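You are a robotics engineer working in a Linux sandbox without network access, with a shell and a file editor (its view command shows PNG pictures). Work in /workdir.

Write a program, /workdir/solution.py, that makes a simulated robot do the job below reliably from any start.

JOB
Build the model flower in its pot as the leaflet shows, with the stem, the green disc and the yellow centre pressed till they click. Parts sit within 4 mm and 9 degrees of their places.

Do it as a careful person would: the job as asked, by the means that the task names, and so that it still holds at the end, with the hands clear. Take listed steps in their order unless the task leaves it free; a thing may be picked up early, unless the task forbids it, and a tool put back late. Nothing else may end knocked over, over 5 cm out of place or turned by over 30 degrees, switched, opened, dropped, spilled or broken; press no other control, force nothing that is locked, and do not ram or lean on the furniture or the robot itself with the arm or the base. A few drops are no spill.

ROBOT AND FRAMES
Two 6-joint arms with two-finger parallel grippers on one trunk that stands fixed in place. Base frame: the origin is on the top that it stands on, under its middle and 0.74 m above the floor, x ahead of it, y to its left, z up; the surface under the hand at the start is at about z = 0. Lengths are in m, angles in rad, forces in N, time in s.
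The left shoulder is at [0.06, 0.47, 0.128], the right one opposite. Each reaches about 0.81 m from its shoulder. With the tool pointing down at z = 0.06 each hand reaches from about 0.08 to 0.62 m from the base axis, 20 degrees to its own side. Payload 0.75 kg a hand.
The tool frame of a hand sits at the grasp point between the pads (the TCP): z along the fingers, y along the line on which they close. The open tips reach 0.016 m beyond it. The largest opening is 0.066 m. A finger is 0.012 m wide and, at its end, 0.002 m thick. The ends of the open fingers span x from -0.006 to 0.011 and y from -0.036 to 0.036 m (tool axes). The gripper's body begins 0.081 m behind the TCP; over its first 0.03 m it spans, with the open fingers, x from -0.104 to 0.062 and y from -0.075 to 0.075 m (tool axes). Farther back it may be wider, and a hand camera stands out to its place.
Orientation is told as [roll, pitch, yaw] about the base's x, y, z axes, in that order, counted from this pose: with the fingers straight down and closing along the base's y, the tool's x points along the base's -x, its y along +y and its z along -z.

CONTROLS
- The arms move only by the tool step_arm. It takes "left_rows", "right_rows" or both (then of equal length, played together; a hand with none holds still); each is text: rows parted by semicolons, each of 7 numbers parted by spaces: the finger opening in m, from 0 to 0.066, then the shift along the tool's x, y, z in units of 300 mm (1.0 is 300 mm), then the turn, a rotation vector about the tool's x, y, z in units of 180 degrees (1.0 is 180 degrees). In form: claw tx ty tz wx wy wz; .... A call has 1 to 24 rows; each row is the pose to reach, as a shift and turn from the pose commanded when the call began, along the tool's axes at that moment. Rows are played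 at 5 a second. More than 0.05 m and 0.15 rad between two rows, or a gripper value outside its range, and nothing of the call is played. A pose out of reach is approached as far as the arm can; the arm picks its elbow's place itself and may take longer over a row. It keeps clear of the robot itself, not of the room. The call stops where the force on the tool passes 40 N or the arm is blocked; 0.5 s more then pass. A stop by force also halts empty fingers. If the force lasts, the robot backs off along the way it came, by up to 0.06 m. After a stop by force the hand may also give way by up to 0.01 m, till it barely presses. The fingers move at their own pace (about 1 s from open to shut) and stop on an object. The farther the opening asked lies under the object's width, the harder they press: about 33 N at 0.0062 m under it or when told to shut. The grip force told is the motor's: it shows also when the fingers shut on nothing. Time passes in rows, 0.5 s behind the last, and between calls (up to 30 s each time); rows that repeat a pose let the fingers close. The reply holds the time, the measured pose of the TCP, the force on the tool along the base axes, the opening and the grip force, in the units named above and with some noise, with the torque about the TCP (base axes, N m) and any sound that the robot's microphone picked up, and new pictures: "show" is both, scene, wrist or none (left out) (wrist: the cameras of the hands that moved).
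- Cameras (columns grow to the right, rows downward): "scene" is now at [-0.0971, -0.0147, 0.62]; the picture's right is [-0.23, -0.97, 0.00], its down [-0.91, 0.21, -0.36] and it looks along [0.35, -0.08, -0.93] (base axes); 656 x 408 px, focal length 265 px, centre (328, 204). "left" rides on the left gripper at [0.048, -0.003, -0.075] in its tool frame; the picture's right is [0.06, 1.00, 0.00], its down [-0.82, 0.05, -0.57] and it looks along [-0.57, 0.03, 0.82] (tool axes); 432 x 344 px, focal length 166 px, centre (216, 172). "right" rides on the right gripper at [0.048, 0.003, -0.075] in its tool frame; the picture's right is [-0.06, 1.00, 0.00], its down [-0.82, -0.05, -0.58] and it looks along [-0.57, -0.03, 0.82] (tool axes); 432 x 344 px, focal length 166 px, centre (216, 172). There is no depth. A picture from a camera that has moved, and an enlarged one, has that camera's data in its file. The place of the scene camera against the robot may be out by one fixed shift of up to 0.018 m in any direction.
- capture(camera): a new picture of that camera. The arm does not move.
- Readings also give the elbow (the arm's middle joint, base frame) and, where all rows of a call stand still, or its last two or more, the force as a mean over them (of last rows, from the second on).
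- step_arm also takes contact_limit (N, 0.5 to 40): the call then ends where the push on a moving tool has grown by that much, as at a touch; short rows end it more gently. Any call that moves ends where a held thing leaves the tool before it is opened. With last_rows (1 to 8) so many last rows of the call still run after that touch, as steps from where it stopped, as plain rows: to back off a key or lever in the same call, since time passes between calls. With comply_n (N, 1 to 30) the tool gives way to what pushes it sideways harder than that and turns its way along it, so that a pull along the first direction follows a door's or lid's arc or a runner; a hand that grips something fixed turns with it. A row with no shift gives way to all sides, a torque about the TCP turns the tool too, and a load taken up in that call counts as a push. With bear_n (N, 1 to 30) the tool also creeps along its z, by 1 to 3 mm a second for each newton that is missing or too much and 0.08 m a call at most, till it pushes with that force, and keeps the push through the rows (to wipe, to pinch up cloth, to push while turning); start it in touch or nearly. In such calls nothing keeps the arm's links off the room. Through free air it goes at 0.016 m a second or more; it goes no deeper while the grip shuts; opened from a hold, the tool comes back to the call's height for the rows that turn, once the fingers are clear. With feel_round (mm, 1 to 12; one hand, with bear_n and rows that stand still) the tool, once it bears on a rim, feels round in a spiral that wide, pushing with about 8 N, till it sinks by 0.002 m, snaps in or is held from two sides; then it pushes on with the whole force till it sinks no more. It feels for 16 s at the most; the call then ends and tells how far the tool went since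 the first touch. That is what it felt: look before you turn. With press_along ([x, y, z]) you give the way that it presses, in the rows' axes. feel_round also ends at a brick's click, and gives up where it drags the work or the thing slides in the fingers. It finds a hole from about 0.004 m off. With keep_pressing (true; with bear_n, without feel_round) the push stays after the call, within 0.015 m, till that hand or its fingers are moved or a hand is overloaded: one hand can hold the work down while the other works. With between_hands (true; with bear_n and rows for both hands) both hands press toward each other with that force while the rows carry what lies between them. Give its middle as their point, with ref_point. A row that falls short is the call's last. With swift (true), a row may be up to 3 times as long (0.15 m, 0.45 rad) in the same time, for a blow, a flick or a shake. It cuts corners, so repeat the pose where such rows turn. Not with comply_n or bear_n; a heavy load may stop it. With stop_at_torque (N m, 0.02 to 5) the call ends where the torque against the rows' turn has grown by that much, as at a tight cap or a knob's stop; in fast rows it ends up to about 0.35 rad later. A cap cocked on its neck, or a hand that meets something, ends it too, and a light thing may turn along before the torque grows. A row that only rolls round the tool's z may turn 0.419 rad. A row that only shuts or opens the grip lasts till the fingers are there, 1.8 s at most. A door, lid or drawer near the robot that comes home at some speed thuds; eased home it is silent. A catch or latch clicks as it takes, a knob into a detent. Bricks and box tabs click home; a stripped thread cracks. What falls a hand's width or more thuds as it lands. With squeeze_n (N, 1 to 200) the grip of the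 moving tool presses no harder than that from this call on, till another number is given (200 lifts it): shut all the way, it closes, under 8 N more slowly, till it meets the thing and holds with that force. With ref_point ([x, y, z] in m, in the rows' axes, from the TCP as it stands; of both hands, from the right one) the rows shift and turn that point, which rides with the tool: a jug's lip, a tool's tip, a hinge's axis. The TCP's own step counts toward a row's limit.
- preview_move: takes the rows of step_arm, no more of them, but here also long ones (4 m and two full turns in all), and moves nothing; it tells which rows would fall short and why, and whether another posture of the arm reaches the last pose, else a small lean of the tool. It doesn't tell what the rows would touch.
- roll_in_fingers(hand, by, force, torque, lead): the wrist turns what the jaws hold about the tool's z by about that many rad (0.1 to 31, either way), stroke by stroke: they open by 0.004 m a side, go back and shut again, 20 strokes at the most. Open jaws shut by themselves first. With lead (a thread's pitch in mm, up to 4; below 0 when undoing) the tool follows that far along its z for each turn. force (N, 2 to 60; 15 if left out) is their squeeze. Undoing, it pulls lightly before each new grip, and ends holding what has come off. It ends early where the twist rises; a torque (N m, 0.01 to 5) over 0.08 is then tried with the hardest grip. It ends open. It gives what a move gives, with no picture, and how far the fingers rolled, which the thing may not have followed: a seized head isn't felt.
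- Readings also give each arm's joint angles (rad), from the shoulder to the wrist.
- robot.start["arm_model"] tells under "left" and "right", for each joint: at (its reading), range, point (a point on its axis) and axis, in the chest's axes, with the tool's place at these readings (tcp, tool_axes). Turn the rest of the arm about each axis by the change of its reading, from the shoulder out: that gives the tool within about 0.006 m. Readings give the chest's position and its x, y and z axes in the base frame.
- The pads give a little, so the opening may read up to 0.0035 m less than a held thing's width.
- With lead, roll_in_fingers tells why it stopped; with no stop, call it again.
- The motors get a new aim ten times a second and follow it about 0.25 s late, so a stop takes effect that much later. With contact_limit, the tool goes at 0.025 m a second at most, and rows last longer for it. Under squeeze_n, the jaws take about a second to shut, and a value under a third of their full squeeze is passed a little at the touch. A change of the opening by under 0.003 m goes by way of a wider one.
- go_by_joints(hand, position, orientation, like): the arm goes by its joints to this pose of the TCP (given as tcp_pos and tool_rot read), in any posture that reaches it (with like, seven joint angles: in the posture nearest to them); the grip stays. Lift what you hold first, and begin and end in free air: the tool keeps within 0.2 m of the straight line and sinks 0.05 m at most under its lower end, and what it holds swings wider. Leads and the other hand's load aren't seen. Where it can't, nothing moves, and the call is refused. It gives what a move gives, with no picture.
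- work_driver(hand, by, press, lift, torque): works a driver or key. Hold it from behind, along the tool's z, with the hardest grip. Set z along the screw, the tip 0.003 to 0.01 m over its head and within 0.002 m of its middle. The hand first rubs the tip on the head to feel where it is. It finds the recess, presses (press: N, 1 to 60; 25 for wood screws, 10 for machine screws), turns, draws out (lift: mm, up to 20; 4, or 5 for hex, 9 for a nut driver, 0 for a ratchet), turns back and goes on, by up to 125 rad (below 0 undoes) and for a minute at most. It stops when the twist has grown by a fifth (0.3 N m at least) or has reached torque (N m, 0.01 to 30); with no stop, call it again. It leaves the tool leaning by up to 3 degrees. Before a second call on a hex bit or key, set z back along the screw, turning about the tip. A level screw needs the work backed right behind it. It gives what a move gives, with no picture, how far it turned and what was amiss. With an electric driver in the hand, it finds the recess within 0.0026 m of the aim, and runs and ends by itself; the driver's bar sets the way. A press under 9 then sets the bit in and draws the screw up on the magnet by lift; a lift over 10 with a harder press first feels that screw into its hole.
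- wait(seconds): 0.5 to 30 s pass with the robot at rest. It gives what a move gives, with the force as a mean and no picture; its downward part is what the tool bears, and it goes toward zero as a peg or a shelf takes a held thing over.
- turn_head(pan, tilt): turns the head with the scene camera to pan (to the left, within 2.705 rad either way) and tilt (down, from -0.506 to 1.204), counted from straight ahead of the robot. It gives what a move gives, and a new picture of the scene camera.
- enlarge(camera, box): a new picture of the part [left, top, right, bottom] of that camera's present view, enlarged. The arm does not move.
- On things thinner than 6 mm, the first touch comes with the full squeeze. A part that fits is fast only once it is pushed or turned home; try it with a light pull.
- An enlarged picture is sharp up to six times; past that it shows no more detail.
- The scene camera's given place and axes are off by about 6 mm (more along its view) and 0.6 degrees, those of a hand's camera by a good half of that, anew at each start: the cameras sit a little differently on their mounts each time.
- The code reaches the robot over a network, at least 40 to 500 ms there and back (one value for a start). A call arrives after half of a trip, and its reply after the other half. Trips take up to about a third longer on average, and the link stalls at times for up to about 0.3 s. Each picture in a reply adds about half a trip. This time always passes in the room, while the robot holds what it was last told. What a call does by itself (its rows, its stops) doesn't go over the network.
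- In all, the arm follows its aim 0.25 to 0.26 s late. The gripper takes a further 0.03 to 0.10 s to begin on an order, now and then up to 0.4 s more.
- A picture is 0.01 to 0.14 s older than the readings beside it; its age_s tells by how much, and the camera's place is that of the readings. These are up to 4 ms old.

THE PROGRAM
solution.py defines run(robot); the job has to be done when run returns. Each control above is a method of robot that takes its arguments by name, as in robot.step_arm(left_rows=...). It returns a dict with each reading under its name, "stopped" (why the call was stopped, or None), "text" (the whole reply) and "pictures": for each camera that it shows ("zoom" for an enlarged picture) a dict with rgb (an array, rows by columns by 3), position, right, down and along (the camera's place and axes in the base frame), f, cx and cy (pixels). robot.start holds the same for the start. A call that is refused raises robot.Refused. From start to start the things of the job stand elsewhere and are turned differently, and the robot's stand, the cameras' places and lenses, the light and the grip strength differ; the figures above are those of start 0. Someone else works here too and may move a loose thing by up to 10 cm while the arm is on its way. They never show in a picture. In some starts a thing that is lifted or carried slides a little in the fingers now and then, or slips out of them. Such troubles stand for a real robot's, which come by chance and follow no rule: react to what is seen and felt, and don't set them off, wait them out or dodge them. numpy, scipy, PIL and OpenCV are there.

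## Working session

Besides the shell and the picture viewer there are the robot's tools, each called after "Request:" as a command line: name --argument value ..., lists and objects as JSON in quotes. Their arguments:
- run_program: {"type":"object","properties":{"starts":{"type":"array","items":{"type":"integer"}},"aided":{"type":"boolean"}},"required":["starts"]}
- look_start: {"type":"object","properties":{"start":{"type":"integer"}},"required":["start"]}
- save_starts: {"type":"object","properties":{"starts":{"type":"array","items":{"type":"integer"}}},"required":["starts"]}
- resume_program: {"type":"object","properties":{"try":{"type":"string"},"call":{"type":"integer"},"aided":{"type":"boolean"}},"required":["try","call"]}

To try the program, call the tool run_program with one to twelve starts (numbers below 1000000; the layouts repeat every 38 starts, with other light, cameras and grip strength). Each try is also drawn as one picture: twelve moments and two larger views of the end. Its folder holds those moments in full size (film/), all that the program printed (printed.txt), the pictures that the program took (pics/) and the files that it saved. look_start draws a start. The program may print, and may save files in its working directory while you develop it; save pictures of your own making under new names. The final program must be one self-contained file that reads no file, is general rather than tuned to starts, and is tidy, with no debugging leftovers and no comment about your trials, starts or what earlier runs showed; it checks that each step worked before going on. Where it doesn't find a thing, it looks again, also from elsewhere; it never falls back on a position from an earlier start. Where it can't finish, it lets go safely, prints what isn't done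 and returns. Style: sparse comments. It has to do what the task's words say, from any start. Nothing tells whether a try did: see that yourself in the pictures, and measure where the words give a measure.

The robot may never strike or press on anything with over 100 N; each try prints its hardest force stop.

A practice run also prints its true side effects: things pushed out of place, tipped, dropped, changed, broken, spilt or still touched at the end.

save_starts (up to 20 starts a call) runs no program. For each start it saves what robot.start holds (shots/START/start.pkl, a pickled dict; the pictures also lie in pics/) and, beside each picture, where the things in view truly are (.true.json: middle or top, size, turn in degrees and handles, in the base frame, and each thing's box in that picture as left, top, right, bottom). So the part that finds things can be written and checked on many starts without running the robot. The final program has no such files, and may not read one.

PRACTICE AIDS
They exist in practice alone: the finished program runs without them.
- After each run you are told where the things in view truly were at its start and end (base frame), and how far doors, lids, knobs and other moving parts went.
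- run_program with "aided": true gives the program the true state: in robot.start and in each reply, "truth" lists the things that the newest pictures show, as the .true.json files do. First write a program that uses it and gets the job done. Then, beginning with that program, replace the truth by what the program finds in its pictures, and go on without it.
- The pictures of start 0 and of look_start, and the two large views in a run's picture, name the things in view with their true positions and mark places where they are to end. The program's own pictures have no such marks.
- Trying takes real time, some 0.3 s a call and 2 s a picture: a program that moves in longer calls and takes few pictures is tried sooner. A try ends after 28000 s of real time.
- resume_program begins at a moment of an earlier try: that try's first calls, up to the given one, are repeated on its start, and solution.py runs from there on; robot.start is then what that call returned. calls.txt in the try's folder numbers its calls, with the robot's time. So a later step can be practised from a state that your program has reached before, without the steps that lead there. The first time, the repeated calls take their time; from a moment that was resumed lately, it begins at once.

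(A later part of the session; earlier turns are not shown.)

```bash
cd /workdir; cat src/d_vision.py src/e_arm.py
```

```text
# ---------------------------------------------------------------- pictures

def ramp(x, lo, hi):
    return np.clip((x - lo) / (hi - lo), 0, 1)


def camera_pose(picture):
    u, _, vt = np.linalg.svd(np.c_[picture['right'], picture['down'], picture['along']])
    return pose(u @ vt, picture['position'])


class Node:
    """A pose relative to a parent, with a shape if it can be seen."""

    def __init__(self, T=None, parent=None, shape=None):
        self.T = np.eye(4) if T is None else T.copy()
        self.parent, self.shape = parent, shape

    @property
    def world(self):
        return self.T.copy() if self.parent is None else self.parent.world @ self.T

    @property
    def middle(self):
        return apply(self.world, self.shape.middle)

    def put(self, world):
        self.T = world.copy() if self.parent is None else inv(self.parent.world) @ world

    def attach(self, parent):
        world, self.parent = self.world, parent
        self.put(world)

    def follows(self, node):
        return self is node or (self.parent is not None and self.parent.follows(node))


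class View:
    """A picture and the node of the camera that took it."""

    def __init__(self, picture, eye):
        self.eye = eye
        self.rgb = np.asarray(picture['rgb'], np.float32)
        self.h, self.w = self.rgb.shape[:2]
        self.f, self.c = picture['f'], np.array([picture['cx'], picture['cy']]) - 0.5
        self.maps = {}

    def pixels(self, P):
        return self.f * P[..., :2] / np.maximum(P[..., 2:], 1e-3) + self.c

    def project(self, world):
        return self.pixels(apply(inv(self.eye.world), world))

    def seen(self, node):
        return inv(self.eye.world) @ node.world

    def scale(self, node):
        return self.f / max(apply(self.seen(node), node.shape.middle)[2], 0.03)

    def on_plane(self, uv, z):
        C = self.eye.world
        uv = (np.asarray(uv, float) - self.c) / self.f
        ray = np.concatenate([uv, np.ones_like(uv[..., :1])], -1) @ C[:3, :3].T
        return C[:3, 3] + ray * (z - C[2, 3]) / np.minimum(ray[..., 2:], -1e-3)

    def inside(self, uv, margin=0):
        return np.all((uv >= margin) & (uv <= np.array([self.w, self.h]) - 1 - margin), axis=-1)

    def sample(self, image, uv):
        uv = uv.astype(np.float32)
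        return cv2.remap(image, uv[..., 0], uv[..., 1], cv2.INTER_LINEAR, borderMode=cv2.BORDER_REPLICATE)

    def shrunk(self, k):
        rgb = cv2.resize(self.rgb[:self.h // k * k, :self.w // k * k], None, fx=1 / k, fy=1 / k,
                         interpolation=cv2.INTER_AREA)
        cx, cy = (self.c + 0.5) / k
        return View({'rgb': rgb, 'f': self.f / k, 'cx': cx, 'cy': cy}, self.eye)

    def overhead(self, cell=0.004):
        """The table as this camera would see it when looking straight down."""
        x, y = np.mgrid[FAR:NEAR:-cell, WIDE:-WIDE:-cell]
        rgb = self.sample(self.rgb, self.project(np.stack([x, y, 0 * x], -1)))
        p = self.eye.world[:3, 3]
        return View({'rgb': rgb, 'f': p[2] / cell, 'cx': (WIDE - p[1]) / cell + 0.5, 'cy': (FAR - p[0]) / cell + 0.5},
                    Node(pose(-np.c_[EY, EX, EZ], p)))

    def tint(self, name):
        """How much each pixel has the named colour, from 0 to 1."""
        if name not in self.maps:
            r, g, b = cv2.split(cv2.GaussianBlur(self.rgb, (0, 0), 0.7))
            red, blue = np.log((r + 6) / (g + 6)), np.log((b + 6) / (g + 6))
            self.maps[name] = TINTS[name](red, blue, np.maximum(r, g)).astype(np.float32)
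        return self.maps[name]

    def hollows(self, size):
        """How much darker each pixel is than its surroundings, from 0 to 1."""
        size = 4 * int(size / 4) + 5
        if size not in self.maps:
            grey = cv2.GaussianBlur(self.rgb[..., :2].mean(2), (0, 0), 0.7)
            around = cv2.morphologyEx(grey, cv2.MORPH_CLOSE, np.ones((size, size), np.uint8))
            self.maps[size] = ramp((grey + 2) / (around + 2), 0.84, 0.6).astype(np.float32)
        return self.maps[size]

    def hulls(self, node):
        T = self.seen(node)
        for piece in node.shape.pieces:
            P = apply(T, piece)
            if P[:, 2].max() > 0.01:
                uv = np.clip(self.pixels(P), -2e4, 2e4)
                order = cv2.convexHull(uv.astype(np.float32), returnPoints=False)[:, 0]
                yield piece[order], uv[order]

    def facing(self, node, loops):
        T = self.seen(node)
        eye = inv(T)[:3, 3]
        return [(h, np.clip(self.pixels(apply(T, h)), -2e4, 2e4)) for h in loops
                if unit(np.cross(h[1] - h[0], h[2] - h[1])) @ unit(eye - h[0]) > 0.2]

    def paint(self, loops):
        image = np.zeros((self.h, self.w), np.uint8)
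        for _, uv in loops:
            cv2.fillConvexPoly(image, np.round(uv * 16).astype(np.int32), 1, cv2.LINE_8, 4)
        return image

    def mask(self, nodes):
        return self.paint(hull for node in nodes for hull in self.hulls(node))

    def coloured(self, nodes):
        return self.mask(nodes) * (1 - self.paint(b for node in nodes for b in self.facing(node, node.shape.bare)))

    def holes(self, nodes):
        return self.paint(hole for node in nodes for hole in self.facing(node, node.shape.holes))


TINTS = {
    'pink': lambda r, b, v: ramp(r + b, 0.11 - 0.07 * ramp(v, 190, 250), 0.24 - 0.14 * ramp(v, 190, 250))
    * ramp(b + 0.27 * r, -0.11, -0.04) * ramp(v, 25, 45),
    'green': lambda r, b, v: ramp(-r - b, 0.42 - 0.12 * ramp(v, 220, 255), 0.66 - 0.2 * ramp(v, 220, 255))
    * ramp(-r, 0.02, 0.1),
    'yellow': lambda r, b, v: ramp(-b - 1.4 * r, 0.2, 0.42) * ramp(r, -0.08, -0.02) * ramp(-b, 0.33, 0.5),
    'clay': lambda r, b, v: ramp(r - b, 0.6 - 0.33 * ramp(v, 200, 248), 0.8 - 0.4 * ramp(v, 200, 248))
    * ramp(-b - 0.3 * r, 0, 0.08) * ramp(-b - 1.4 * r, 0.2, 0.05),
    'grey': lambda r, b, v: ramp(np.abs(r + b), 0.16, 0.08) * ramp(np.abs(r - b - 0.12), 0.4, 0.3),
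    'paper': lambda r, b, v: ramp(np.abs(r + b), 0.16, 0.08) * ramp(v, 135, 170),
    'black': lambda r, b, v: ramp(v, 120, 80) * ramp(np.abs(r + b), 0.25, 0.15),
}


def hidden(eye, P, blockers, grow=0.0):
    """Which world points cannot be seen from eye."""
    out = np.zeros(len(P), bool)
    length = np.linalg.norm(P - eye, axis=1)
    ray = (P - eye) / length[:, None]
    for node in blockers:
        T = node.world
        to = apply(T, node.shape.middle) - eye
        along = np.clip(ray @ to, 0, length)
        near = ~out & (np.linalg.norm(to - ray * along[:, None], axis=1) < node.shape.radius + grow)
        if near.any():
            out[near] = node.shape.hides(apply(inv(T), eye), apply(inv(T), P[near]), grow)
    return out


# ---------------------------------------------------------------- fitting shapes to pictures

def along_loops(loops, spacing):
    """Evenly spread points on closed outlines, with outward normals in the picture."""
    A = np.vstack([P for P, _ in loops])
    B = np.vstack([np.roll(P, -1, 0) for P, _ in loops])
    d = np.vstack([(np.roll(uv, -1, 0) - uv) * np.sign(cv2.contourArea(uv.astype(np.float32), True))
                   for _, uv in loops])
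    length = np.minimum(np.linalg.norm(d, axis=1), 900)
    ends = np.cumsum(length)
    s = np.arange(spacing / 2, ends[-1], spacing)
    i = np.searchsorted(ends, s)
    return B[i] + (A[i] - B[i]) * ((ends[i] - s) / length[i])[:, None], unit(d[i, ::-1] * [1, -1])


def trace(view, tint, uv, normal, reach):
    """Offset along each normal to where the tint ends, and how clear that edge is."""
    side = 3 if reach < 12 else 5
    steps = np.arange(-reach - side, reach + side) + 0.5
    across = uv[:, None] + normal[:, None] * steps[:, None]
    total = np.cumsum(np.pad(view.sample(tint, across), ((0, 0), (1, 0))), 1)
    within = (total[:, side:-side] - total[:, :-2 * side]) / side
    drop = within - (total[:, 2 * side:] - total[:, side:-side]) / side
    if reach < 7:
        rgb = np.log(view.sample(view.rgb, across) + 20)
        contrast = np.linalg.norm(rgb[:, 1:-4] + rgb[:, 2:-3] - rgb[:, 3:-2] - rgb[:, 4:-1], axis=2)
        drop += (0.15 + 0.3 * within) * contrast / (contrast + 0.25)
    offsets = np.arange(-reach, reach + 1)
    best = np.argmax(drop * (1 - 0.35 * np.abs(offsets) / reach), 1)
    clear, offset = drop[np.arange(len(uv)), best], offsets[best].astype(float)
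    if reach < 12:
        for half in (2.5, 2.0):
            fine = np.linspace(-half, half, 9)
            rgb = view.sample(view.rgb, uv[:, None] + normal[:, None] * (offset[:, None] + fine)[..., None])
            change = rgb[:, -1] - rgb[:, 0]
            slope = np.maximum(np.einsum('nkc,nc->nk', np.diff(rgb, axis=1), change), 0) ** 2 + 1e-6
            offset += slope @ (fine[1:] + fine[:-1]) / 2 / slope.sum(1)
    return offset, ramp(clear, 0.15, 0.5)


class Sight:
    """The edges of one shape in one picture."""

    def __init__(self, view, node, blockers=(), grow=0.6 * MM):
        self.view, self.node, self.grow = view, node, grow
        self.blockers = [b for b in blockers if b is not node and b is not view.eye.parent]
        self.sets = []

    def outlines(self, spacing):
        view, shape, T = self.view, self.node.shape, self.view.seen(self.node)
        hulls = list(view.hulls(self.node))
        if not hulls:
            return
        P, normal = along_loops(hulls, spacing)
        uv = view.pixels(apply(T, P))
        keep = view.inside(uv, 4)
        out = np.round(uv[keep] + 1.8 * normal[keep]).astype(int)
        keep[keep] = view.mask([self.node])[out[:, 1], out[:, 0]] == 0
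        yield P[keep], normal[keep], view.tint(shape.tint)
        holes = view.facing(self.node, shape.holes)
        if holes:
            P, normal = along_loops(holes, spacing * 0.6)
            keep = view.inside(view.pixels(apply(T, P)), 4) & ~shape.hides(inv(T)[:3, 3], P, -0.1 * MM, 1)
            corners = np.vstack([h for h, _ in holes if len(h) == 4] + [np.ones(3)])
            keep &= np.linalg.norm(P[:, None] - corners, axis=2).min(1) > 0.8 * MM
            yield P[keep], normal[keep], view.hollows(15 * MM * view.scale(self.node))

    def measure(self, reach):
        view, self.sets = self.view, []
        for P, normal, tint in self.outlines(3.5 if reach < 8 else 6):
            keep = ~hidden(view.eye.world[:3, 3], apply(self.node.world, P), self.blockers, self.grow)
            if keep.sum() > 2:
                P, normal = P[keep], normal[keep]
                uv = view.pixels(apply(view.seen(self.node), P))
                offset, clear = trace(view, tint, uv, normal, reach)
                self.sets.append((P, normal, uv + normal * offset[:, None], clear))

    def errors(self):
        T = self.view.seen(self.node)
        return [((self.view.pixels(apply(T, P)) - edge) * normal).sum(1) for P, normal, edge, _ in self.sets]

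    def matches(self, tolerance=1.2):
        """For the silhouette and the holes: how well each point lies on an edge."""
        return [(s[3] > 0.3) / (1 + (e / tolerance) ** 4) for s, e in zip(self.sets, self.errors())]

    def score(self, tolerance=1.2):
        found = np.concatenate(self.matches(tolerance) + [np.zeros(3)])
        return float(found.mean())


def step_of(T0, T):
    D = inv(T0) @ T
    return np.r_[D[:3, 3], rotvec(D)]


def slack(mm, deg):
    """A prior's weight matrix from standard deviations along and about the node's own axes."""
    return np.diag(1 / np.r_[np.ones(3) * mm * MM, np.ones(3) * deg * DEG])


def fit(sights, free, reaches=(10, 6, 4, 3), prior=None):
    """Move the free nodes (node: prior weights) until the shapes lie on the edges."""
    nodes = list(free)
    prior = {node: (prior or {}).get(node, node.T).copy() for node in nodes}
    size = 6 * len(nodes)
    for reach in reaches:
        for sight in sights:
            sight.measure(reach)
        for soft in (0.6 * reach, 0.35 * reach, 0.22 * reach):
            H, g = np.zeros((size, size)), np.zeros(size)
            for k, node in enumerate(nodes):
                part, W = slice(6 * k, 6 * k + 6), free[node].T @ free[node]
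                H[part, part] += W
                g[part] += W @ step_of(prior[node], node.T)
            for sight in sights:
                C = sight.view.eye.world
                for (P, normal, _, clear), error in zip(sight.sets, sight.errors()):
                    X = apply(sight.node.world, P)
                    c = apply(inv(C), X)
                    pull = np.c_[normal, -(normal * c[:, :2]).sum(1) / c[:, 2]] * sight.view.f / c[:, 2:]
                    pull = pull @ C[:3, :3].T
                    J = np.zeros((len(P), size))
                    for k, node in enumerate(nodes):
                        sign = sight.node.follows(node) - sight.view.eye.follows(node)
                        if sign:
                            N = node.world
                            J[:, 6 * k:6 * k + 3] = sign * pull @ N[:3, :3]
                            J[:, 6 * k + 3:6 * k + 6] = sign * np.cross(X - N[:3, 3], pull) @ N[:3, :3]
                    w = clear / (1 + (error / soft) ** 2) ** 2 / (0.3 * reach) ** 2
                    # All edges of a set may be off by one common fraction of a pixel.
                    common, total = w @ J, w.sum() + 1 / 0.3 ** 2
                    H += (J.T * w) @ J - np.outer(common, common) / total
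                    g += (J.T * w) @ error - common * (w @ error) / total
            step = -np.linalg.solve(H, g) if size else g
            for node, d in zip(nodes, step.reshape(-1, 6)):
                d = d / max(1, norm(d[3:]) / 0.25)
                node.T = node.T @ pose(rot(d[3:]), d[:3])
    return np.linalg.inv(H)


def best_shifts(view, nodes, blockers, reach, count=2):
    """Sideways shifts in the world, up to reach, that lay the nodes on their colours."""
    k = 2
    scale = view.scale(nodes[0])
    pad = int(min(reach * scale, 200) / k) + 1

    def small(image):
        return cv2.resize(image.astype(np.float32), (view.w // k, view.h // k), interpolation=cv2.INTER_AREA)

    def agreement(image, mask):
        mask = small(mask)
        stamp = mask - 0.8 * cv2.GaussianBlur(mask, (0, 0), 5)
        image = np.pad((small(image) - 0.3) * known, pad)
        return cv2.matchTemplate(image, cv2.GaussianBlur(stamp, (0, 0), 1.5), cv2.TM_CCORR)

    known = 1 - small(view.mask(blockers))
    total = agreement(view.hollows(15 * MM * scale), view.holes(nodes))
    for tint in {node.shape.tint for node in nodes}:
        total += agreement(view.tint(tint), view.coloured([node for node in nodes if node.shape.tint == tint]))
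    v, u = np.mgrid[-pad:pad + 1, -pad:pad + 1]
    total -= (0.15 * np.abs(total).max() + 1e-3) * (u ** 2 + v ** 2) / pad ** 2
    peaks = np.flatnonzero(total == cv2.dilate(total, np.ones((9, 9), np.uint8)))
    return [view.eye.world[:3, :2] @ [u.flat[i], v.flat[i]] * k / scale
            for i in peaks[np.argsort(-total.flat[peaks])[:count]]]


def tally(sights, tolerance=1.2):
    """The share of all the sights' points that lie on an edge."""
    return float(np.concatenate([m for s in sights for m in s.matches(tolerance)] + [np.zeros(8)]).mean())


def lock_on(views, nodes, mover, blockers, front, reach, weights):
    """Move what carries the nodes, or the camera, until they lie where they show; gives the share that matches."""
    sights = [Sight(view, node, blockers) for view in views for node in nodes]
    sideways = sum(np.eye(3) - np.outer(v.eye.world[:3, 2], v.eye.world[:3, 2]) for v in views)
    spread = np.linalg.inv(sideways + 0.02 * np.eye(3)) * (1 if nodes[0].follows(mover) else -1)
    shifts = [spread @ sum(ds) for ds in itertools.product(*[best_shifts(v, nodes, front, reach) for v in views])]
    start, best = mover.world, (-1, None)
    for d in shifts[:1] + [np.zeros(3)] + shifts[1:]:
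        mover.put(pose(p=d) @ start)
        fit(sights, {mover: weights}, (14, 8, 5, 3))
        best = max(best, (tally(sights), mover.world), key=lambda b: b[0])
        if best[0] > 0.7:
            break
    mover.put(best[1])
    return best[0]


# ---------------------------------------------------------------- one arm

class Trouble(Exception):
    pass


TIP = np.array([3, 0, 16]) * MM
FULL_OPEN = 0.066
STIFFNESS = np.array([300, 330, 600, 200, 400, 200])


def sag_and_play(hand, q):
    """How far each joint's command must lead it: against gravity, and against friction."""
    T, _, wrist = chain(hand, q)
    out = np.array([np.cos(q[0]), np.sin(q[0]), 0])
    load = 53 * (wrist - shoulder(hand)) @ out + 15 * (T[:3, 3] - wrist) @ out - 3
    return np.array([0, -load, -8, 0, 1, 0]) * MM, np.array([1.7, 7.5 + 0.53 * abs(load), 5, 1.8, 3.5, 1]) * MM


class Arm:
    def __init__(self, robot, hand, heard):
        self.robot, self.hand, self.heard = robot, hand, heard
        picture = robot.start['pictures'][hand]
        self.command = read_pose(robot.start, hand)
        self.offset, self.twist, self.bias = np.zeros(3), np.eye(3), np.zeros(6)
        self.tool = Node(shape=PALM)
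        self.eye = Node(inv(self.command) @ camera_pose(picture), self.tool)
        self.lens = View(picture, self.eye)
        self.fingers = [Node(parent=self.tool, shape=FINGERS[s]) for s in (1, -1)]
        self.links = [Node(shape=UPPER_LINK), Node(shape=FORE_LINK)]
        self.base = [Node(pose(p=shoulder(hand) * [1, 1, 0]), shape=shape) for shape in (PLATE, TURRET)]
        self.claw, self.held, self.hold, self.way_out = FULL_OPEN, None, None, None
        self.note(robot.start)

    @property
    def body(self):
        return [self.tool] + self.fingers + self.links

    @property
    def load(self):
        return [self.held] if self.held else []

    def link_poses(self, q):
        R = rot(EZ * q[0]) @ rot(EY * q[1])
        upper = pose(R, shoulder(self.hand))
        return upper, upper @ pose(rot(EY * q[2]), (CRANK, 0, UPPER))

    def ghost(self, q, opening):
        """The arm's shapes at other joint angles."""
        T = fk(self.hand, q)
        poses = T, T @ shift(y=opening / 2), T @ shift(y=-opening / 2), *self.link_poses(q)
        return [Node(at, shape=node.shape) for at, node in zip(poses, self.body)]

    def note(self, reply):
        self.q = read_joints(reply, self.hand)
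        self.read = fk(self.hand, self.q)
        self.opening = reply[self.hand + '_opening']
        self.squeeze = reply[self.hand + '_gripper_force']
        self.force = np.array(reply[self.hand + '_wrist_force'])
        self.tool.T = pose(self.twist @ self.read[:3, :3], self.read[:3, 3] + self.offset)
        for finger, s in zip(self.fingers, (1, -1)):
            finger.T = shift(y=s * self.opening / 2)
        for link, T in zip(self.links, self.link_poses(self.q)):
            link.T = T

    def adopt(self):
        """Keep the difference between the tool as seen and as read."""
        self.offset = self.tool.T[:3, 3] - self.read[:3, 3]
        self.twist = self.tool.T[:3, :3] @ self.read[:3, :3].T

    def forget(self):
        self.tool.T, self.bias = self.read.copy(), self.bias / 2
        self.adopt()

    def reading(self, T):
        return pose(self.twist.T @ T[:3, :3], T[:3, 3] - self.offset)

    def send(self, poses, **options):
        poses = list(poses)
        while poses:
            rows, last, start = [], self.command, inv(self.command)
            while poses and len(rows) < 24:
                share = 1 / max(max(np.divide(gap(last, poses[0]), (0.048, 0.145))), 1)
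                last = poses.pop(0) if share == 1 else blend(last, poses[0], share)
                D = start @ last
                rows.append(' '.join('%.6f' % v for v in (self.claw, *D[:3, 3] / 0.3, *rotvec(D) / np.pi)))
            reply = self.robot.step_arm(**{self.hand + '_rows': '; '.join(rows)}, **options)
            self.command = last
            self.heard(reply)
            if reply['stopped']:
                self.resync()
                raise Trouble('%s arm stopped: %s' % (self.hand, reply['stopped']))

    def resync(self):
        """After a stop the commanded pose is unknown, so give an absolute one."""
        self.command = fk(self.hand, self.q + sag_and_play(self.hand, self.q)[0])
        angles = Rotation.from_matrix(self.command[:3, :3] @ DOWN).as_euler('xyz')
        self.heard(self.robot.go_by_joints(hand=self.hand, position=self.command[:3, 3].tolist(),
                                           orientation=angles.tolist()))

    def follow(self, path, dwell=2):
        """Lead the joints along a path, then leave the command where friction holds them still."""
        poses, last, way = [], self.q, np.zeros(6)
        for q in path:
            sag, play = sag_and_play(self.hand, q)
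            way = np.clip(way + (q - last) / 0.0008, -1, 1)
            poses.append(fk(self.hand, q + sag + self.bias + way * play))
            last = q
        self.send(poses + poses[-1:] * dwell + [fk(self.hand, q + sag + self.bias)])

    def travel(self, stops):
        path = []
        for a, b in zip([self.q] + stops, stops):
            path += between(self.hand, a, b, 0.04, 0.135)
        self.follow(path, 1)

    def line(self, T, step):
        goal = self.reading(T)
        n = int(max(np.divide(gap(self.read, goal), (step, 0.1)))) + 1
        path = [ik(self.hand, blend(self.read, goal, (i + 1) / n), 0.002) for i in range(n)]
        if any(q is None for q in path) or np.abs(np.diff([self.q] + path, axis=0)).max() > 0.7:
            raise Trouble('%s arm cannot reach' % self.hand)
        return path

    def glide(self, T, step=0.015, within=None):
        """Straight to a true tool pose; with within, learn from the miss and correct it."""
        for _ in range(3):
            path = self.line(T, step)
            self.follow(path, 1)
            if within is None:
                break
            self.bias += 0.35 * np.clip(path[-1] - self.q, -0.008, 0.008)
            if gap(self.tool.T, T)[0] < within:
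                break

    def push(self, T, force):
        """With the fingertips resting at T, bear straight down with this force and ease off again."""
        q = self.line(T, 1)[-1]
        J = jacobian(self.hand, q)
        lead = -force * (J[2] + np.cross(J[3:].T, T[:3, :3] @ TIP)[:, 2]) / STIFFNESS
        self.follow([q + lead * s for s in np.linspace(0, 1, int(force / 2) + 2)], 2)

    def grip(self, claw, **options):
        self.claw = float(np.clip(claw, 0, FULL_OPEN))
        self.send([self.command], **options)

    def look(self, point, radius):
        return zoom(self.robot, self.hand, self.lens, point, radius)

    def overview(self):
        return View(self.robot.capture(camera=self.hand)['pictures'][self.hand], self.eye)

    def snapshot(self, point, radius):
        """A picture and the fingers in it, which stay behind when the arm moves on."""
        view, tool = self.look(point, radius), Node(self.tool.T)
        view.eye = Node(self.eye.T, tool)
        return view, [Node(finger.T, tool, finger.shape) for finger in self.fingers]

    def calibrate(self):
        """Place the hand's camera by where it sees the fingertips."""
        sights = []
        for claw in (0.02, FULL_OPEN):
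            self.grip(claw)
            view = self.overview()
            sights += [Sight(view, Node(finger.T, self.tool, TIPS[s]), [Node(finger.T, self.tool, KNUCKLES[s])])
                       for finger, s in zip(self.fingers, (1, -1))]
        self.eye.T[:3, 3] = 0.048, -0.003 * SIDE[self.hand], -0.075
        fit(sights, {self.eye: slack(3, 0.4)}, (16, 12, 8, 5, 3, 3))


def between(hand, a, b, step, angle):
    """Even joint steps from a to b."""
    poses = [fk(hand, a + (b - a) * s) for s in np.linspace(0, 1, 6)]
    worst = np.max([gap(A, B) for A, B in zip(poses, poses[1:])], axis=0)
    n = int(max(*(5 * worst / (step, angle)), np.abs(b - a).max() / 0.25)) + 1
    return [a + (b - a) * (i + 1) / n for i in range(n)]


def zoom(robot, camera, lens, point, radius):
    """An enlarged picture of a ball in the world."""
    P = apply(inv(lens.eye.world), point)
    size = np.array([lens.w, lens.h])
    half = size / 2 * np.clip(2 * lens.f * radius * norm(P) / max(P[2], 0.02) ** 2 / lens.h, 1 / 6, 1)
    middle = np.clip(lens.pixels(P), half, size - half)
    frame = np.round(np.r_[middle - half, middle + half]).astype(int).tolist()
    return View(robot.enlarge(camera=camera, box=frame)['pictures']['zoom'], lens.eye)
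```

```bash
cd /workdir; cat src/f_plan.py src/g_survey.py
```

```text
# ---------------------------------------------------------------- keeping clear

class Cloud:
    """Surface points of the things that stand in the way."""

    def __init__(self, nodes):
        self.P = np.vstack([apply(n.world, n.shape.dots) for n in nodes] + [[9, 9, 9]])
        self.square = (self.P ** 2).sum(1)

    def near(self, T, shape, reach):
        middle = apply(T, shape.middle)
        P = self.P[self.square - 2 * (self.P @ middle) < (shape.radius + reach) ** 2 - middle @ middle]
        P = (P - T[:3, 3]) @ T[:3, :3]
        return P[np.all((P > shape.low - reach) & (P < shape.high + reach), 1)]

    def room(self, T, shape, flare=0.0, reach=0.03):
        """The shape's distance from points, table and wall; flare asks for more behind the fingertips."""
        x, _, z = apply(T, shape.points).T
        room = min((z - flare * (TIP[2] - shape.points[:, 2])).min(), FAR - x.max())
        P = self.near(T, shape, reach)
        if len(P):
            room = min(room, (shape.distance(P) - flare * (TIP[2] - P[:, 2])).min())
        return min(room, reach)


class Space:
    """The free room of one arm."""

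    def __init__(self, arm, nodes):
        self.arm, self.hand = arm, arm.hand
        self.things = Cloud(nodes)
        self.with_base = Cloud(nodes + arm.base)

    def hand_room(self, T, opening, load=None):
        room = self.with_base.room(T, PALM, 0.03)
        for s, finger in FINGERS.items():
            room = min(room, self.with_base.room(T @ shift(y=s * opening / 2), finger, 0.03))
        if load:
            room = min(room, self.with_base.room(T @ load[0], load[1]))
        return room

    def arm_room(self, q):
        upper, fore = self.arm.link_poses(q)
        own = UPPER_LINK.distance(apply(inv(upper) @ fk(self.hand, q), PALM.dots)).min()
        return min(own, self.things.room(upper, UPPER_LINK), self.things.room(fore, FORE_LINK))

    def room(self, q):
        arm = self.arm
        load = arm.held and (arm.held.T, arm.held.shape)
        return min(self.hand_room(fk(self.hand, q), max(arm.opening, arm.claw), load), self.arm_room(q))

    def route(self, goal, rng):
        """Joint stops that lead to the goal through free air."""
        start, wanted = self.arm.q, 0.02
        ends = [(fk(self.hand, q), self.room(q) - 0.002) for q in (start, goal)]

        def free(q):
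            T = fk(self.hand, q)
            need = min([wanted] + [room + 0.12 * np.dot(gap(T, end), (1, 0.1)) for end, room in ends])
            return self.room(q) > need

        def clear(a, b):
            path = between(self.hand, a, b, 0.015, 0.1)
            return all(free(q) for k in (0, 2, 1, 3) for q in path[k::4])

        def raised(q):
            T = fk(self.hand, q)
            home = unit((shoulder(self.hand) - T[:3, 3]) * [1, 1, 0])
            found = (ik(self.hand, pose(p=EZ * up + home * back) @ T)
                     for up, back in ((0.05, 0), (0.04, 0.07), (0.12, 0), (0.11, 0.1), (0.2, 0), (0.2, 0.13)))
            return [r for r in found if r is not None and np.abs(r - q).max() < 2]

        def length(stops):
            return sum(norm((b - a) * [3, 3, 2, 1, 1, 0.7]) for a, b in zip([start] + stops, stops))

        if clear(start, goal):
            return [goal]
        firsts = [[]] + [[q] for q in raised(start) if clear(start, q)]
        lasts = [[goal]] + [[q, goal] for q in raised(goal) if clear(q, goal)]
        for first, last in sorted(itertools.product(firsts, lasts), key=lambda p: length(p[0] + p[1]))[1:]:
            if clear(([start] + first)[-1], last[0]):
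                return first + last
        for _ in range(300):
            first, last = firsts[rng.integers(len(firsts))], lasts[rng.integers(len(lasts))]
            a, b = ([start] + first)[-1], last[0]
            via = a + (b - a) * rng.uniform(0, 1, 6) + rng.normal([0, -0.3, 0, 0, 0, 0], 0.25)
            via = np.clip(via, Q_LOW + 0.1, Q_HIGH - 0.1)
            if free(via):
                out, on = clear(a, via), clear(via, b)
                if out and on:
                    return first + [via] + last
                firsts += [first + [via]] * out
                lasts += [[via] + last] * on
        raise Trouble('no free way for the %s arm' % self.hand)

    def lookouts(self, marks, blockers, elevation, distances, avoid, whim):
        """Joint angles, best first, from which the hand's camera sees the marks across the directions to avoid."""
        arm, focus = self.arm, marks.mean(0)
        options = []
        for a, rise, distance in itertools.product(np.arange(0, 360, 20) * DEG, (0, -10, 12, 25), distances):
            e = (elevation + rise) * DEG
            out = np.array([np.cos(a) * np.cos(e), np.sin(a) * np.cos(e), np.sin(e)])
            right = np.array([-np.sin(a), np.cos(a), 0])
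            C = pose(np.c_[right, np.cross(right, out), -out], focus + distance * out)
            cost = (12 * hidden(C[:3, 3], marks, blockers, MM).mean() + sum(3 * (out @ d) ** 2 for d in avoid)
                    + abs(rise) / 15 + 10 * distance + whim())
            for roll, dip in itertools.product((0, 50, -50, 100, -100, 180), (24, -5)):
                q = ik(self.hand, C @ turn(EZ, roll * DEG) @ turn(EX, -dip * DEG) @ inv(arm.eye.T), 0.08)
                if q is not None:
                    options.append((cost + 0.4 * norm(q - arm.q), q))
        return (q for _, q in sorted(options, key=lambda o: o[0]) if self.room(q) > 0.022)


# ---------------------------------------------------------------- finding things

LEVEL = slack([10, 10, 0.01], [0.01, 0.01, 4])


def grown(mask, pixels):
    return cv2.dilate(mask, cv2.getStructuringElement(cv2.MORPH_ELLIPSE, (2 * int(pixels) + 1,) * 2))


def lay(view, nodes, T, gains):
    """Slide the first node level from T to where the nodes cover the most gain; gives the gain and the pose."""
    nodes[0].put(T)
    masks = [view.holes(nodes) if tint == 'holes' else view.coloured([n for n in nodes if n.shape.tint == tint])
             for tint in gains]
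    x, y, w, h = cv2.boundingRect(sum(masks))
    if not w:
        return 0.0, T
    total = sum(cv2.filter2D(gain, -1, mask[y:y + h, x:x + w].astype(np.float32), borderType=cv2.BORDER_CONSTANT)
                for gain, mask in zip(gains.values(), masks))
    _, best, _, at = cv2.minMaxLoc(total)
    middle = nodes[0].middle
    moved = view.on_plane(view.project(middle) + at - (x + w // 2, y + h // 2), middle[2])
    return best, pose(p=moved - middle) @ T


def resting(shape, R, point):
    """The shape turned by R, lying on the point."""
    low = apply(R, shape.points)[:, 2].min()
    return pose(p=point - np.r_[apply(R, shape.middle)[:2], low]) @ R


def guesses(view, shape, point, blockers):
    """Rough poses, best first, of a part that shows as the patch of its colour nearest to the point."""
    node = Node(pose(p=point - shape.middle), shape=shape)
    view = view.shrunk(max(round(1.3 * MM * view.scale(node)), 1))
    known = 1 - view.mask(blockers)
    tint = view.tint(shape.tint) * known
    solid = cv2.morphologyEx((tint > 0.5).astype(np.uint8), cv2.MORPH_OPEN, np.ones((2, 2), np.uint8))
    labels = cv2.connectedComponents(grown(solid, 4))[1]
    v, u = np.nonzero(solid)
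    if len(u) < 20:
        return []
    away = np.linalg.norm(np.c_[u, v] - view.project(point), axis=1) / view.scale(node)
    patch = labels == np.argmax(np.bincount(labels[v, u], np.exp(-(away / 0.025) ** 2)))
    gains = {shape.tint: ((tint * patch - 0.45) * known).astype(np.float32)}
    if shape.holes:
        gains['holes'] = view.hollows(15 * MM * view.scale(node)) * patch
    found = []
    for R in RESTS[shape]:
        tries = [lay(view, [node], resting(shape, turn(EZ, yaw * DEG) @ R, point), gains) for yaw in range(0, 360, 10)]
        best = max(range(36), key=lambda k: tries[k][0])
        found += [tries[best], max((tries[best - k] for k in range(12, 25)), key=lambda t: t[0])]
    return sorted(found, key=lambda t: -t[0])


def coverage(view, node, blockers):
    """The share of a shape that is in view, and the share of that which has its colour."""
    P = apply(node.world, node.shape.dots)
    uv = view.project(P)
    shown = view.inside(uv) & ~hidden(view.eye.world[:3, 3], P, [b for b in blockers if b is not node], 2 * MM)
    if not shown.any():
        return 0.0, 0.0
    return shown.mean(), view.sample(grown(view.tint(node.shape.tint), 1), uv[None, shown]).mean()


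class Bench:
    """What stands where on the table."""

    def __init__(self, robot, arms):
        self.robot, self.arms = robot, arms
        self.mast = Node(shape=MAST)
        self.leaflet, self.pot = Node(upright((FAR, 0, 0), -np.pi / 2), shape=LEAFLET), Node(shape=POT)
        self.boards = [Node(shape=shape) for shape in BOARDS]
        self.loose, self.built = [], []
        picture = robot.turn_head(pan=0.0, tilt=1.04)['pictures']['scene']
        self.scene = View(picture, Node(camera_pose(picture)))

    @property
    def things(self):
        return [self.mast, self.leaflet, self.pot] + self.boards + self.built + self.loose

    @property
    def blockers(self):
        return [node for node in self.things if node not in self.boards] + [n for a in self.arms for n in a.base]

    @property
    def limbs(self):
        return [node for arm in self.arms for node in arm.body + arm.load]

    def look(self, point, radius):
        return zoom(self.robot, 'scene', self.scene, point, radius)

    def overview(self):
        return View(self.robot.capture(camera='scene')['pictures']['scene'], self.scene.eye)

    def calibrate(self):
        """Place the scene camera by the plates under the arms, then by the boards as well."""
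        pivot = Node(shift(0.1))
        self.scene.eye.attach(pivot)
        sights = [Sight(self.look(plate.middle * [1, 0.92, 0], 0.1), plate, [turret], 8 * MM)
                  for plate, turret in (arm.base for arm in self.arms)]
        given = {pivot: pivot.T}
        fit(sights, {pivot: slack(20, 0.4)}, (50, 35, 20, 10, 5, 3))
        sights += self.find_furniture(self.overview())
        fit(sights, {pivot: slack(20, 0.4), **dict.fromkeys(self.boards, LEVEL)}, prior=given)
        self.scene.eye.attach(None)

    def find_furniture(self, view):
        top = view.overhead()
        front = [self.mast] + self.limbs + [node for arm in self.arms for node in arm.base]
        for node, x, y in ((self.leaflet, 0.55, 0), (self.boards[0], 0.3, 0.22), (self.boards[1], 0.3, -0.22)):
            gain = (top.tint(node.shape.tint) - 0.4) * (1 - top.mask(front))
            gain[:, np.abs(np.linspace(WIDE, -WIDE, top.w) - y) > node.shape.high[0] + 0.2] = -0.4
            node.put(max((lay(top, [node], upright((x, y, 0), yaw * DEG), {node.shape.tint: gain})
                          for yaw in range(-120, -59, 3)), key=lambda t: t[0])[1])
            fit([Sight(view, node, front)], {node: LEVEL}, (6, 4, 3))
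            front = front + [node]
        sights = [Sight(self.look(board.middle, 0.15), board, self.blockers + self.limbs) for board in self.boards]
        fit(sights, dict.fromkeys(self.boards, LEVEL))
        return sights

    def find_pot(self, view):
        pot, group = self.pot, [self.pot] + self.built
        before = pot.T
        top = view.overhead()
        for _ in range(2):
            gain, pot.T = lay(top, [pot], pot.T, {'clay': (top.tint('clay') - 0.25) * (1 - top.mask([self.leaflet]))})
        if gain < 40:
            pot.T = before
            raise Trouble('the pot is not in view')
        close = self.look(pot.middle + EZ * 0.04, 0.12)
        if gap(before, pot.T)[0] < 0.008:
            pot.T = before
        else:
            small = close.shrunk(2)
            gains = {node.shape.tint: small.tint(node.shape.tint) - 0.4 for node in group}
            gains['holes'] = 2 * small.hollows(15 * MM * small.scale(pot))
            pot.T = max([lay(small, group, T, gains) for T in [pot.T @ turn(EZ, a * DEG) for a in range(0, 360, 6)]],
                        key=lambda t: t[0])[1]
        fit([Sight(close, node, self.blockers + self.limbs) for node in group], {pot: LEVEL})

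    def landing(self, view, uv):
        """Where the ray through a pixel first meets something, and what that is."""
        P = np.array([view.on_plane(uv, z) for z in np.arange(0.21, -MM, -2 * MM)])
        hits = [(np.argmax(inside), node) for node in self.boards + [self.pot] + self.built
                for inside in [node.shape.distance(apply(inv(node.world), P)) < MM] if inside.any()]
        index, node = min(hits, key=lambda hit: hit[0], default=(-1, None))
        return P[index], node

    def settle(self, part, eye):
        """Move a part along the line of sight until it lies on what is under it."""
        P = apply(part.world, part.shape.dots)
        ray = eye.world[:3, 3] - part.middle
        under = [n for n in self.boards + [self.pot] + self.built
                 if norm(n.middle - part.middle) < n.shape.radius + part.shape.radius]

        def cost(d):
            air = min([P[:, 2].min() + d[2]] + [n.shape.distance(apply(inv(n.world), P + d)).min() for n in under])
            return abs(air) + 0.15 * abs(d[2])

        if not self.in_stand(part):
            part.put(pose(p=min((ray / ray[2] * z for z in np.arange(-25, 25, 0.5) * MM), key=cost)) @ part.world)

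    def in_stand(self, part):
        return part.shape is STEM and gap(part.world, self.boards[0].world @ STEM_STAND)[0] < 0.006

    def missing(self, shape):
        held = [part for arm in self.arms for part in arm.load]
        return COUNTS[shape] - sum(part.shape is shape for part in self.loose + self.built + held)

    def seats(self, shape):
        """The places that are still free for parts of this shape."""
        base = next(n for n in self.built if n.shape is DISC) if shape in (PETAL, CENTRE) else self.pot
        return [Node(T, base) for T in SEATS[shape]
                if not any(part.shape is shape and gap(part.T, T)[0] < 0.008 for part in self.built)]

    def discover(self, view, look, front):
        """Add the parts that show in the view and are not known yet."""
        for tint in ('green', 'pink', 'yellow'):
            spent = np.zeros((view.h, view.w), np.uint8)
            for _ in range(14):
                shapes = [shape for shape in COUNTS if shape.tint == tint and self.missing(shape) > 0]
                known = [n for n in self.blockers if n.shape.tint == tint] + front + [self.leaflet]
                left = (view.tint(tint) > 0.5) & (grown(view.mask(known) | view.coloured([self.pot]), 2) + spent == 0)
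                count, labels, stats, middles = cv2.connectedComponentsWithStats(left.astype(np.uint8))
                if count < 2 or not shapes:
                    break
                best = 1 + np.argmax(stats[1:, cv2.CC_STAT_AREA])
                point, support = self.landing(view, middles[best])
                if stats[best, cv2.CC_STAT_AREA] * (norm(point - view.eye.world[:3, 3]) / view.f) ** 2 < 80 * MM ** 2:
                    break
                blockers = [node for node in self.blockers if node is not support] + front
                if not (NEAR < point[0] < FAR and abs(point[1]) < WIDE
                        and self.recognise(look(point, 0.085), shapes, point, blockers)):
                    spent |= labels == best

    def recognise(self, view, shapes, point, blockers):
        options = sorted(((gain, T, shape) for shape in shapes for gain, T in guesses(view, shape, point, blockers)),
                         key=lambda o: -o[0])
        fits = []
        for gain, T, shape in options[:6]:
            if gain > max(0.7 * options[0][0], 15):
                part = Node(T, shape=shape)
                sight = Sight(view, part, blockers)
                fit([sight], {part: freedom(part)}, (10, 6, 3))
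                usual = abs(tilt_of(T) - tilt_of(RESTS[shape][0])) < 0.1
                fits.append((sight.score() + gain / options[0][0] + 0.1 * usual, part))
        if not fits:
            return False
        part = max(fits, key=lambda f: f[0])[1]
        if coverage(view, part, blockers)[1] < 0.6:
            return False
        self.settle(part, view.eye)
        self.loose.append(part)
        return True

    def survey(self):
        view = self.overview()
        self.find_furniture(view)
        self.find_pot(view)
        for parts, enough in ((self.loose, 0.8), (self.built, 0.5)):
            seen = [coverage(view, part, self.things + self.limbs if self.in_stand(part) else self.blockers + self.limbs)
                    for part in parts]
            parts[:] = [part for part, (shown, tinted) in zip(parts, seen) if shown < 0.25 or tinted > enough]
        stem = Node(self.boards[0].world @ STEM_STAND, shape=STEM)
        if self.missing(STEM) and coverage(view, stem, self.things + self.limbs)[1] > 0.8:
            self.loose.append(stem)
        self.discover(view, self.look, self.limbs)

    def pin_down(self, part, shots):
        """Fix a part's pose from the scene camera and the hand's pictures (view, fingers); gives the match."""
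        point = part.middle * [1, 1, 0] + EZ * apply(part.world, part.shape.points)[:, 2].min()
        blockers = [node for node in self.blockers if node is not part]
        above = [node for node in blockers if node is not self.pot or point[2] < 0.05]
        scene = self.look(part.middle, part.shape.radius + 0.035)
        starts = [part.world] + [T for _, T in guesses(shots[0][0], part.shape, point, shots[0][1])[:3]
                                 + guesses(scene, part.shape, point, above + self.limbs)[:4]]
        if self.in_stand(part):
            starts, blockers = starts[:1], blockers + self.boards
        elif part.shape is STEM:
            starts = [T @ turn(EZ, a * DEG) for T in starts[:4] for a in (0, 30, 60)]
        mounts = {view.eye.parent: view.eye.parent.T for view, _ in shots}
        sights = [Sight(scene, part, blockers + self.limbs)] + [Sight(v, part, blockers + f) for v, f in shots]
        middle, best = part.middle, (0, part.world)
        for k, T in enumerate(starts):
            if any(gap(T, other)[1] < 0.2 for other in starts[:k]):
                continue
            part.put(pose(p=middle - apply(T, part.shape.middle)) @ T)
            part.T[:3, 3] += best_shifts(scene, [part], above + self.limbs, 0.02)[0]
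            for view, fingers in shots:
                view.eye.parent.put(mounts[view.eye.parent])
                view.eye.parent.T[:3, 3] -= best_shifts(view, [part], fingers, 0.035)[0]
            fit(sights, {part: freedom(part), **dict.fromkeys(mounts, slack(6, 2.5))}, (16, 10, 6, 4, 3))
            best = max(best, (tally(sights), part.world), key=lambda b: b[0])
        part.put(best[1])
        self.settle(part, scene.eye)
        return best[0]


def freedom(part):
    if part.shape is STEM and tilt_of(part.world) < 0.3:
        return slack([5, 5, 1], [1, 1, 5])
    return slack(6, 12)
```

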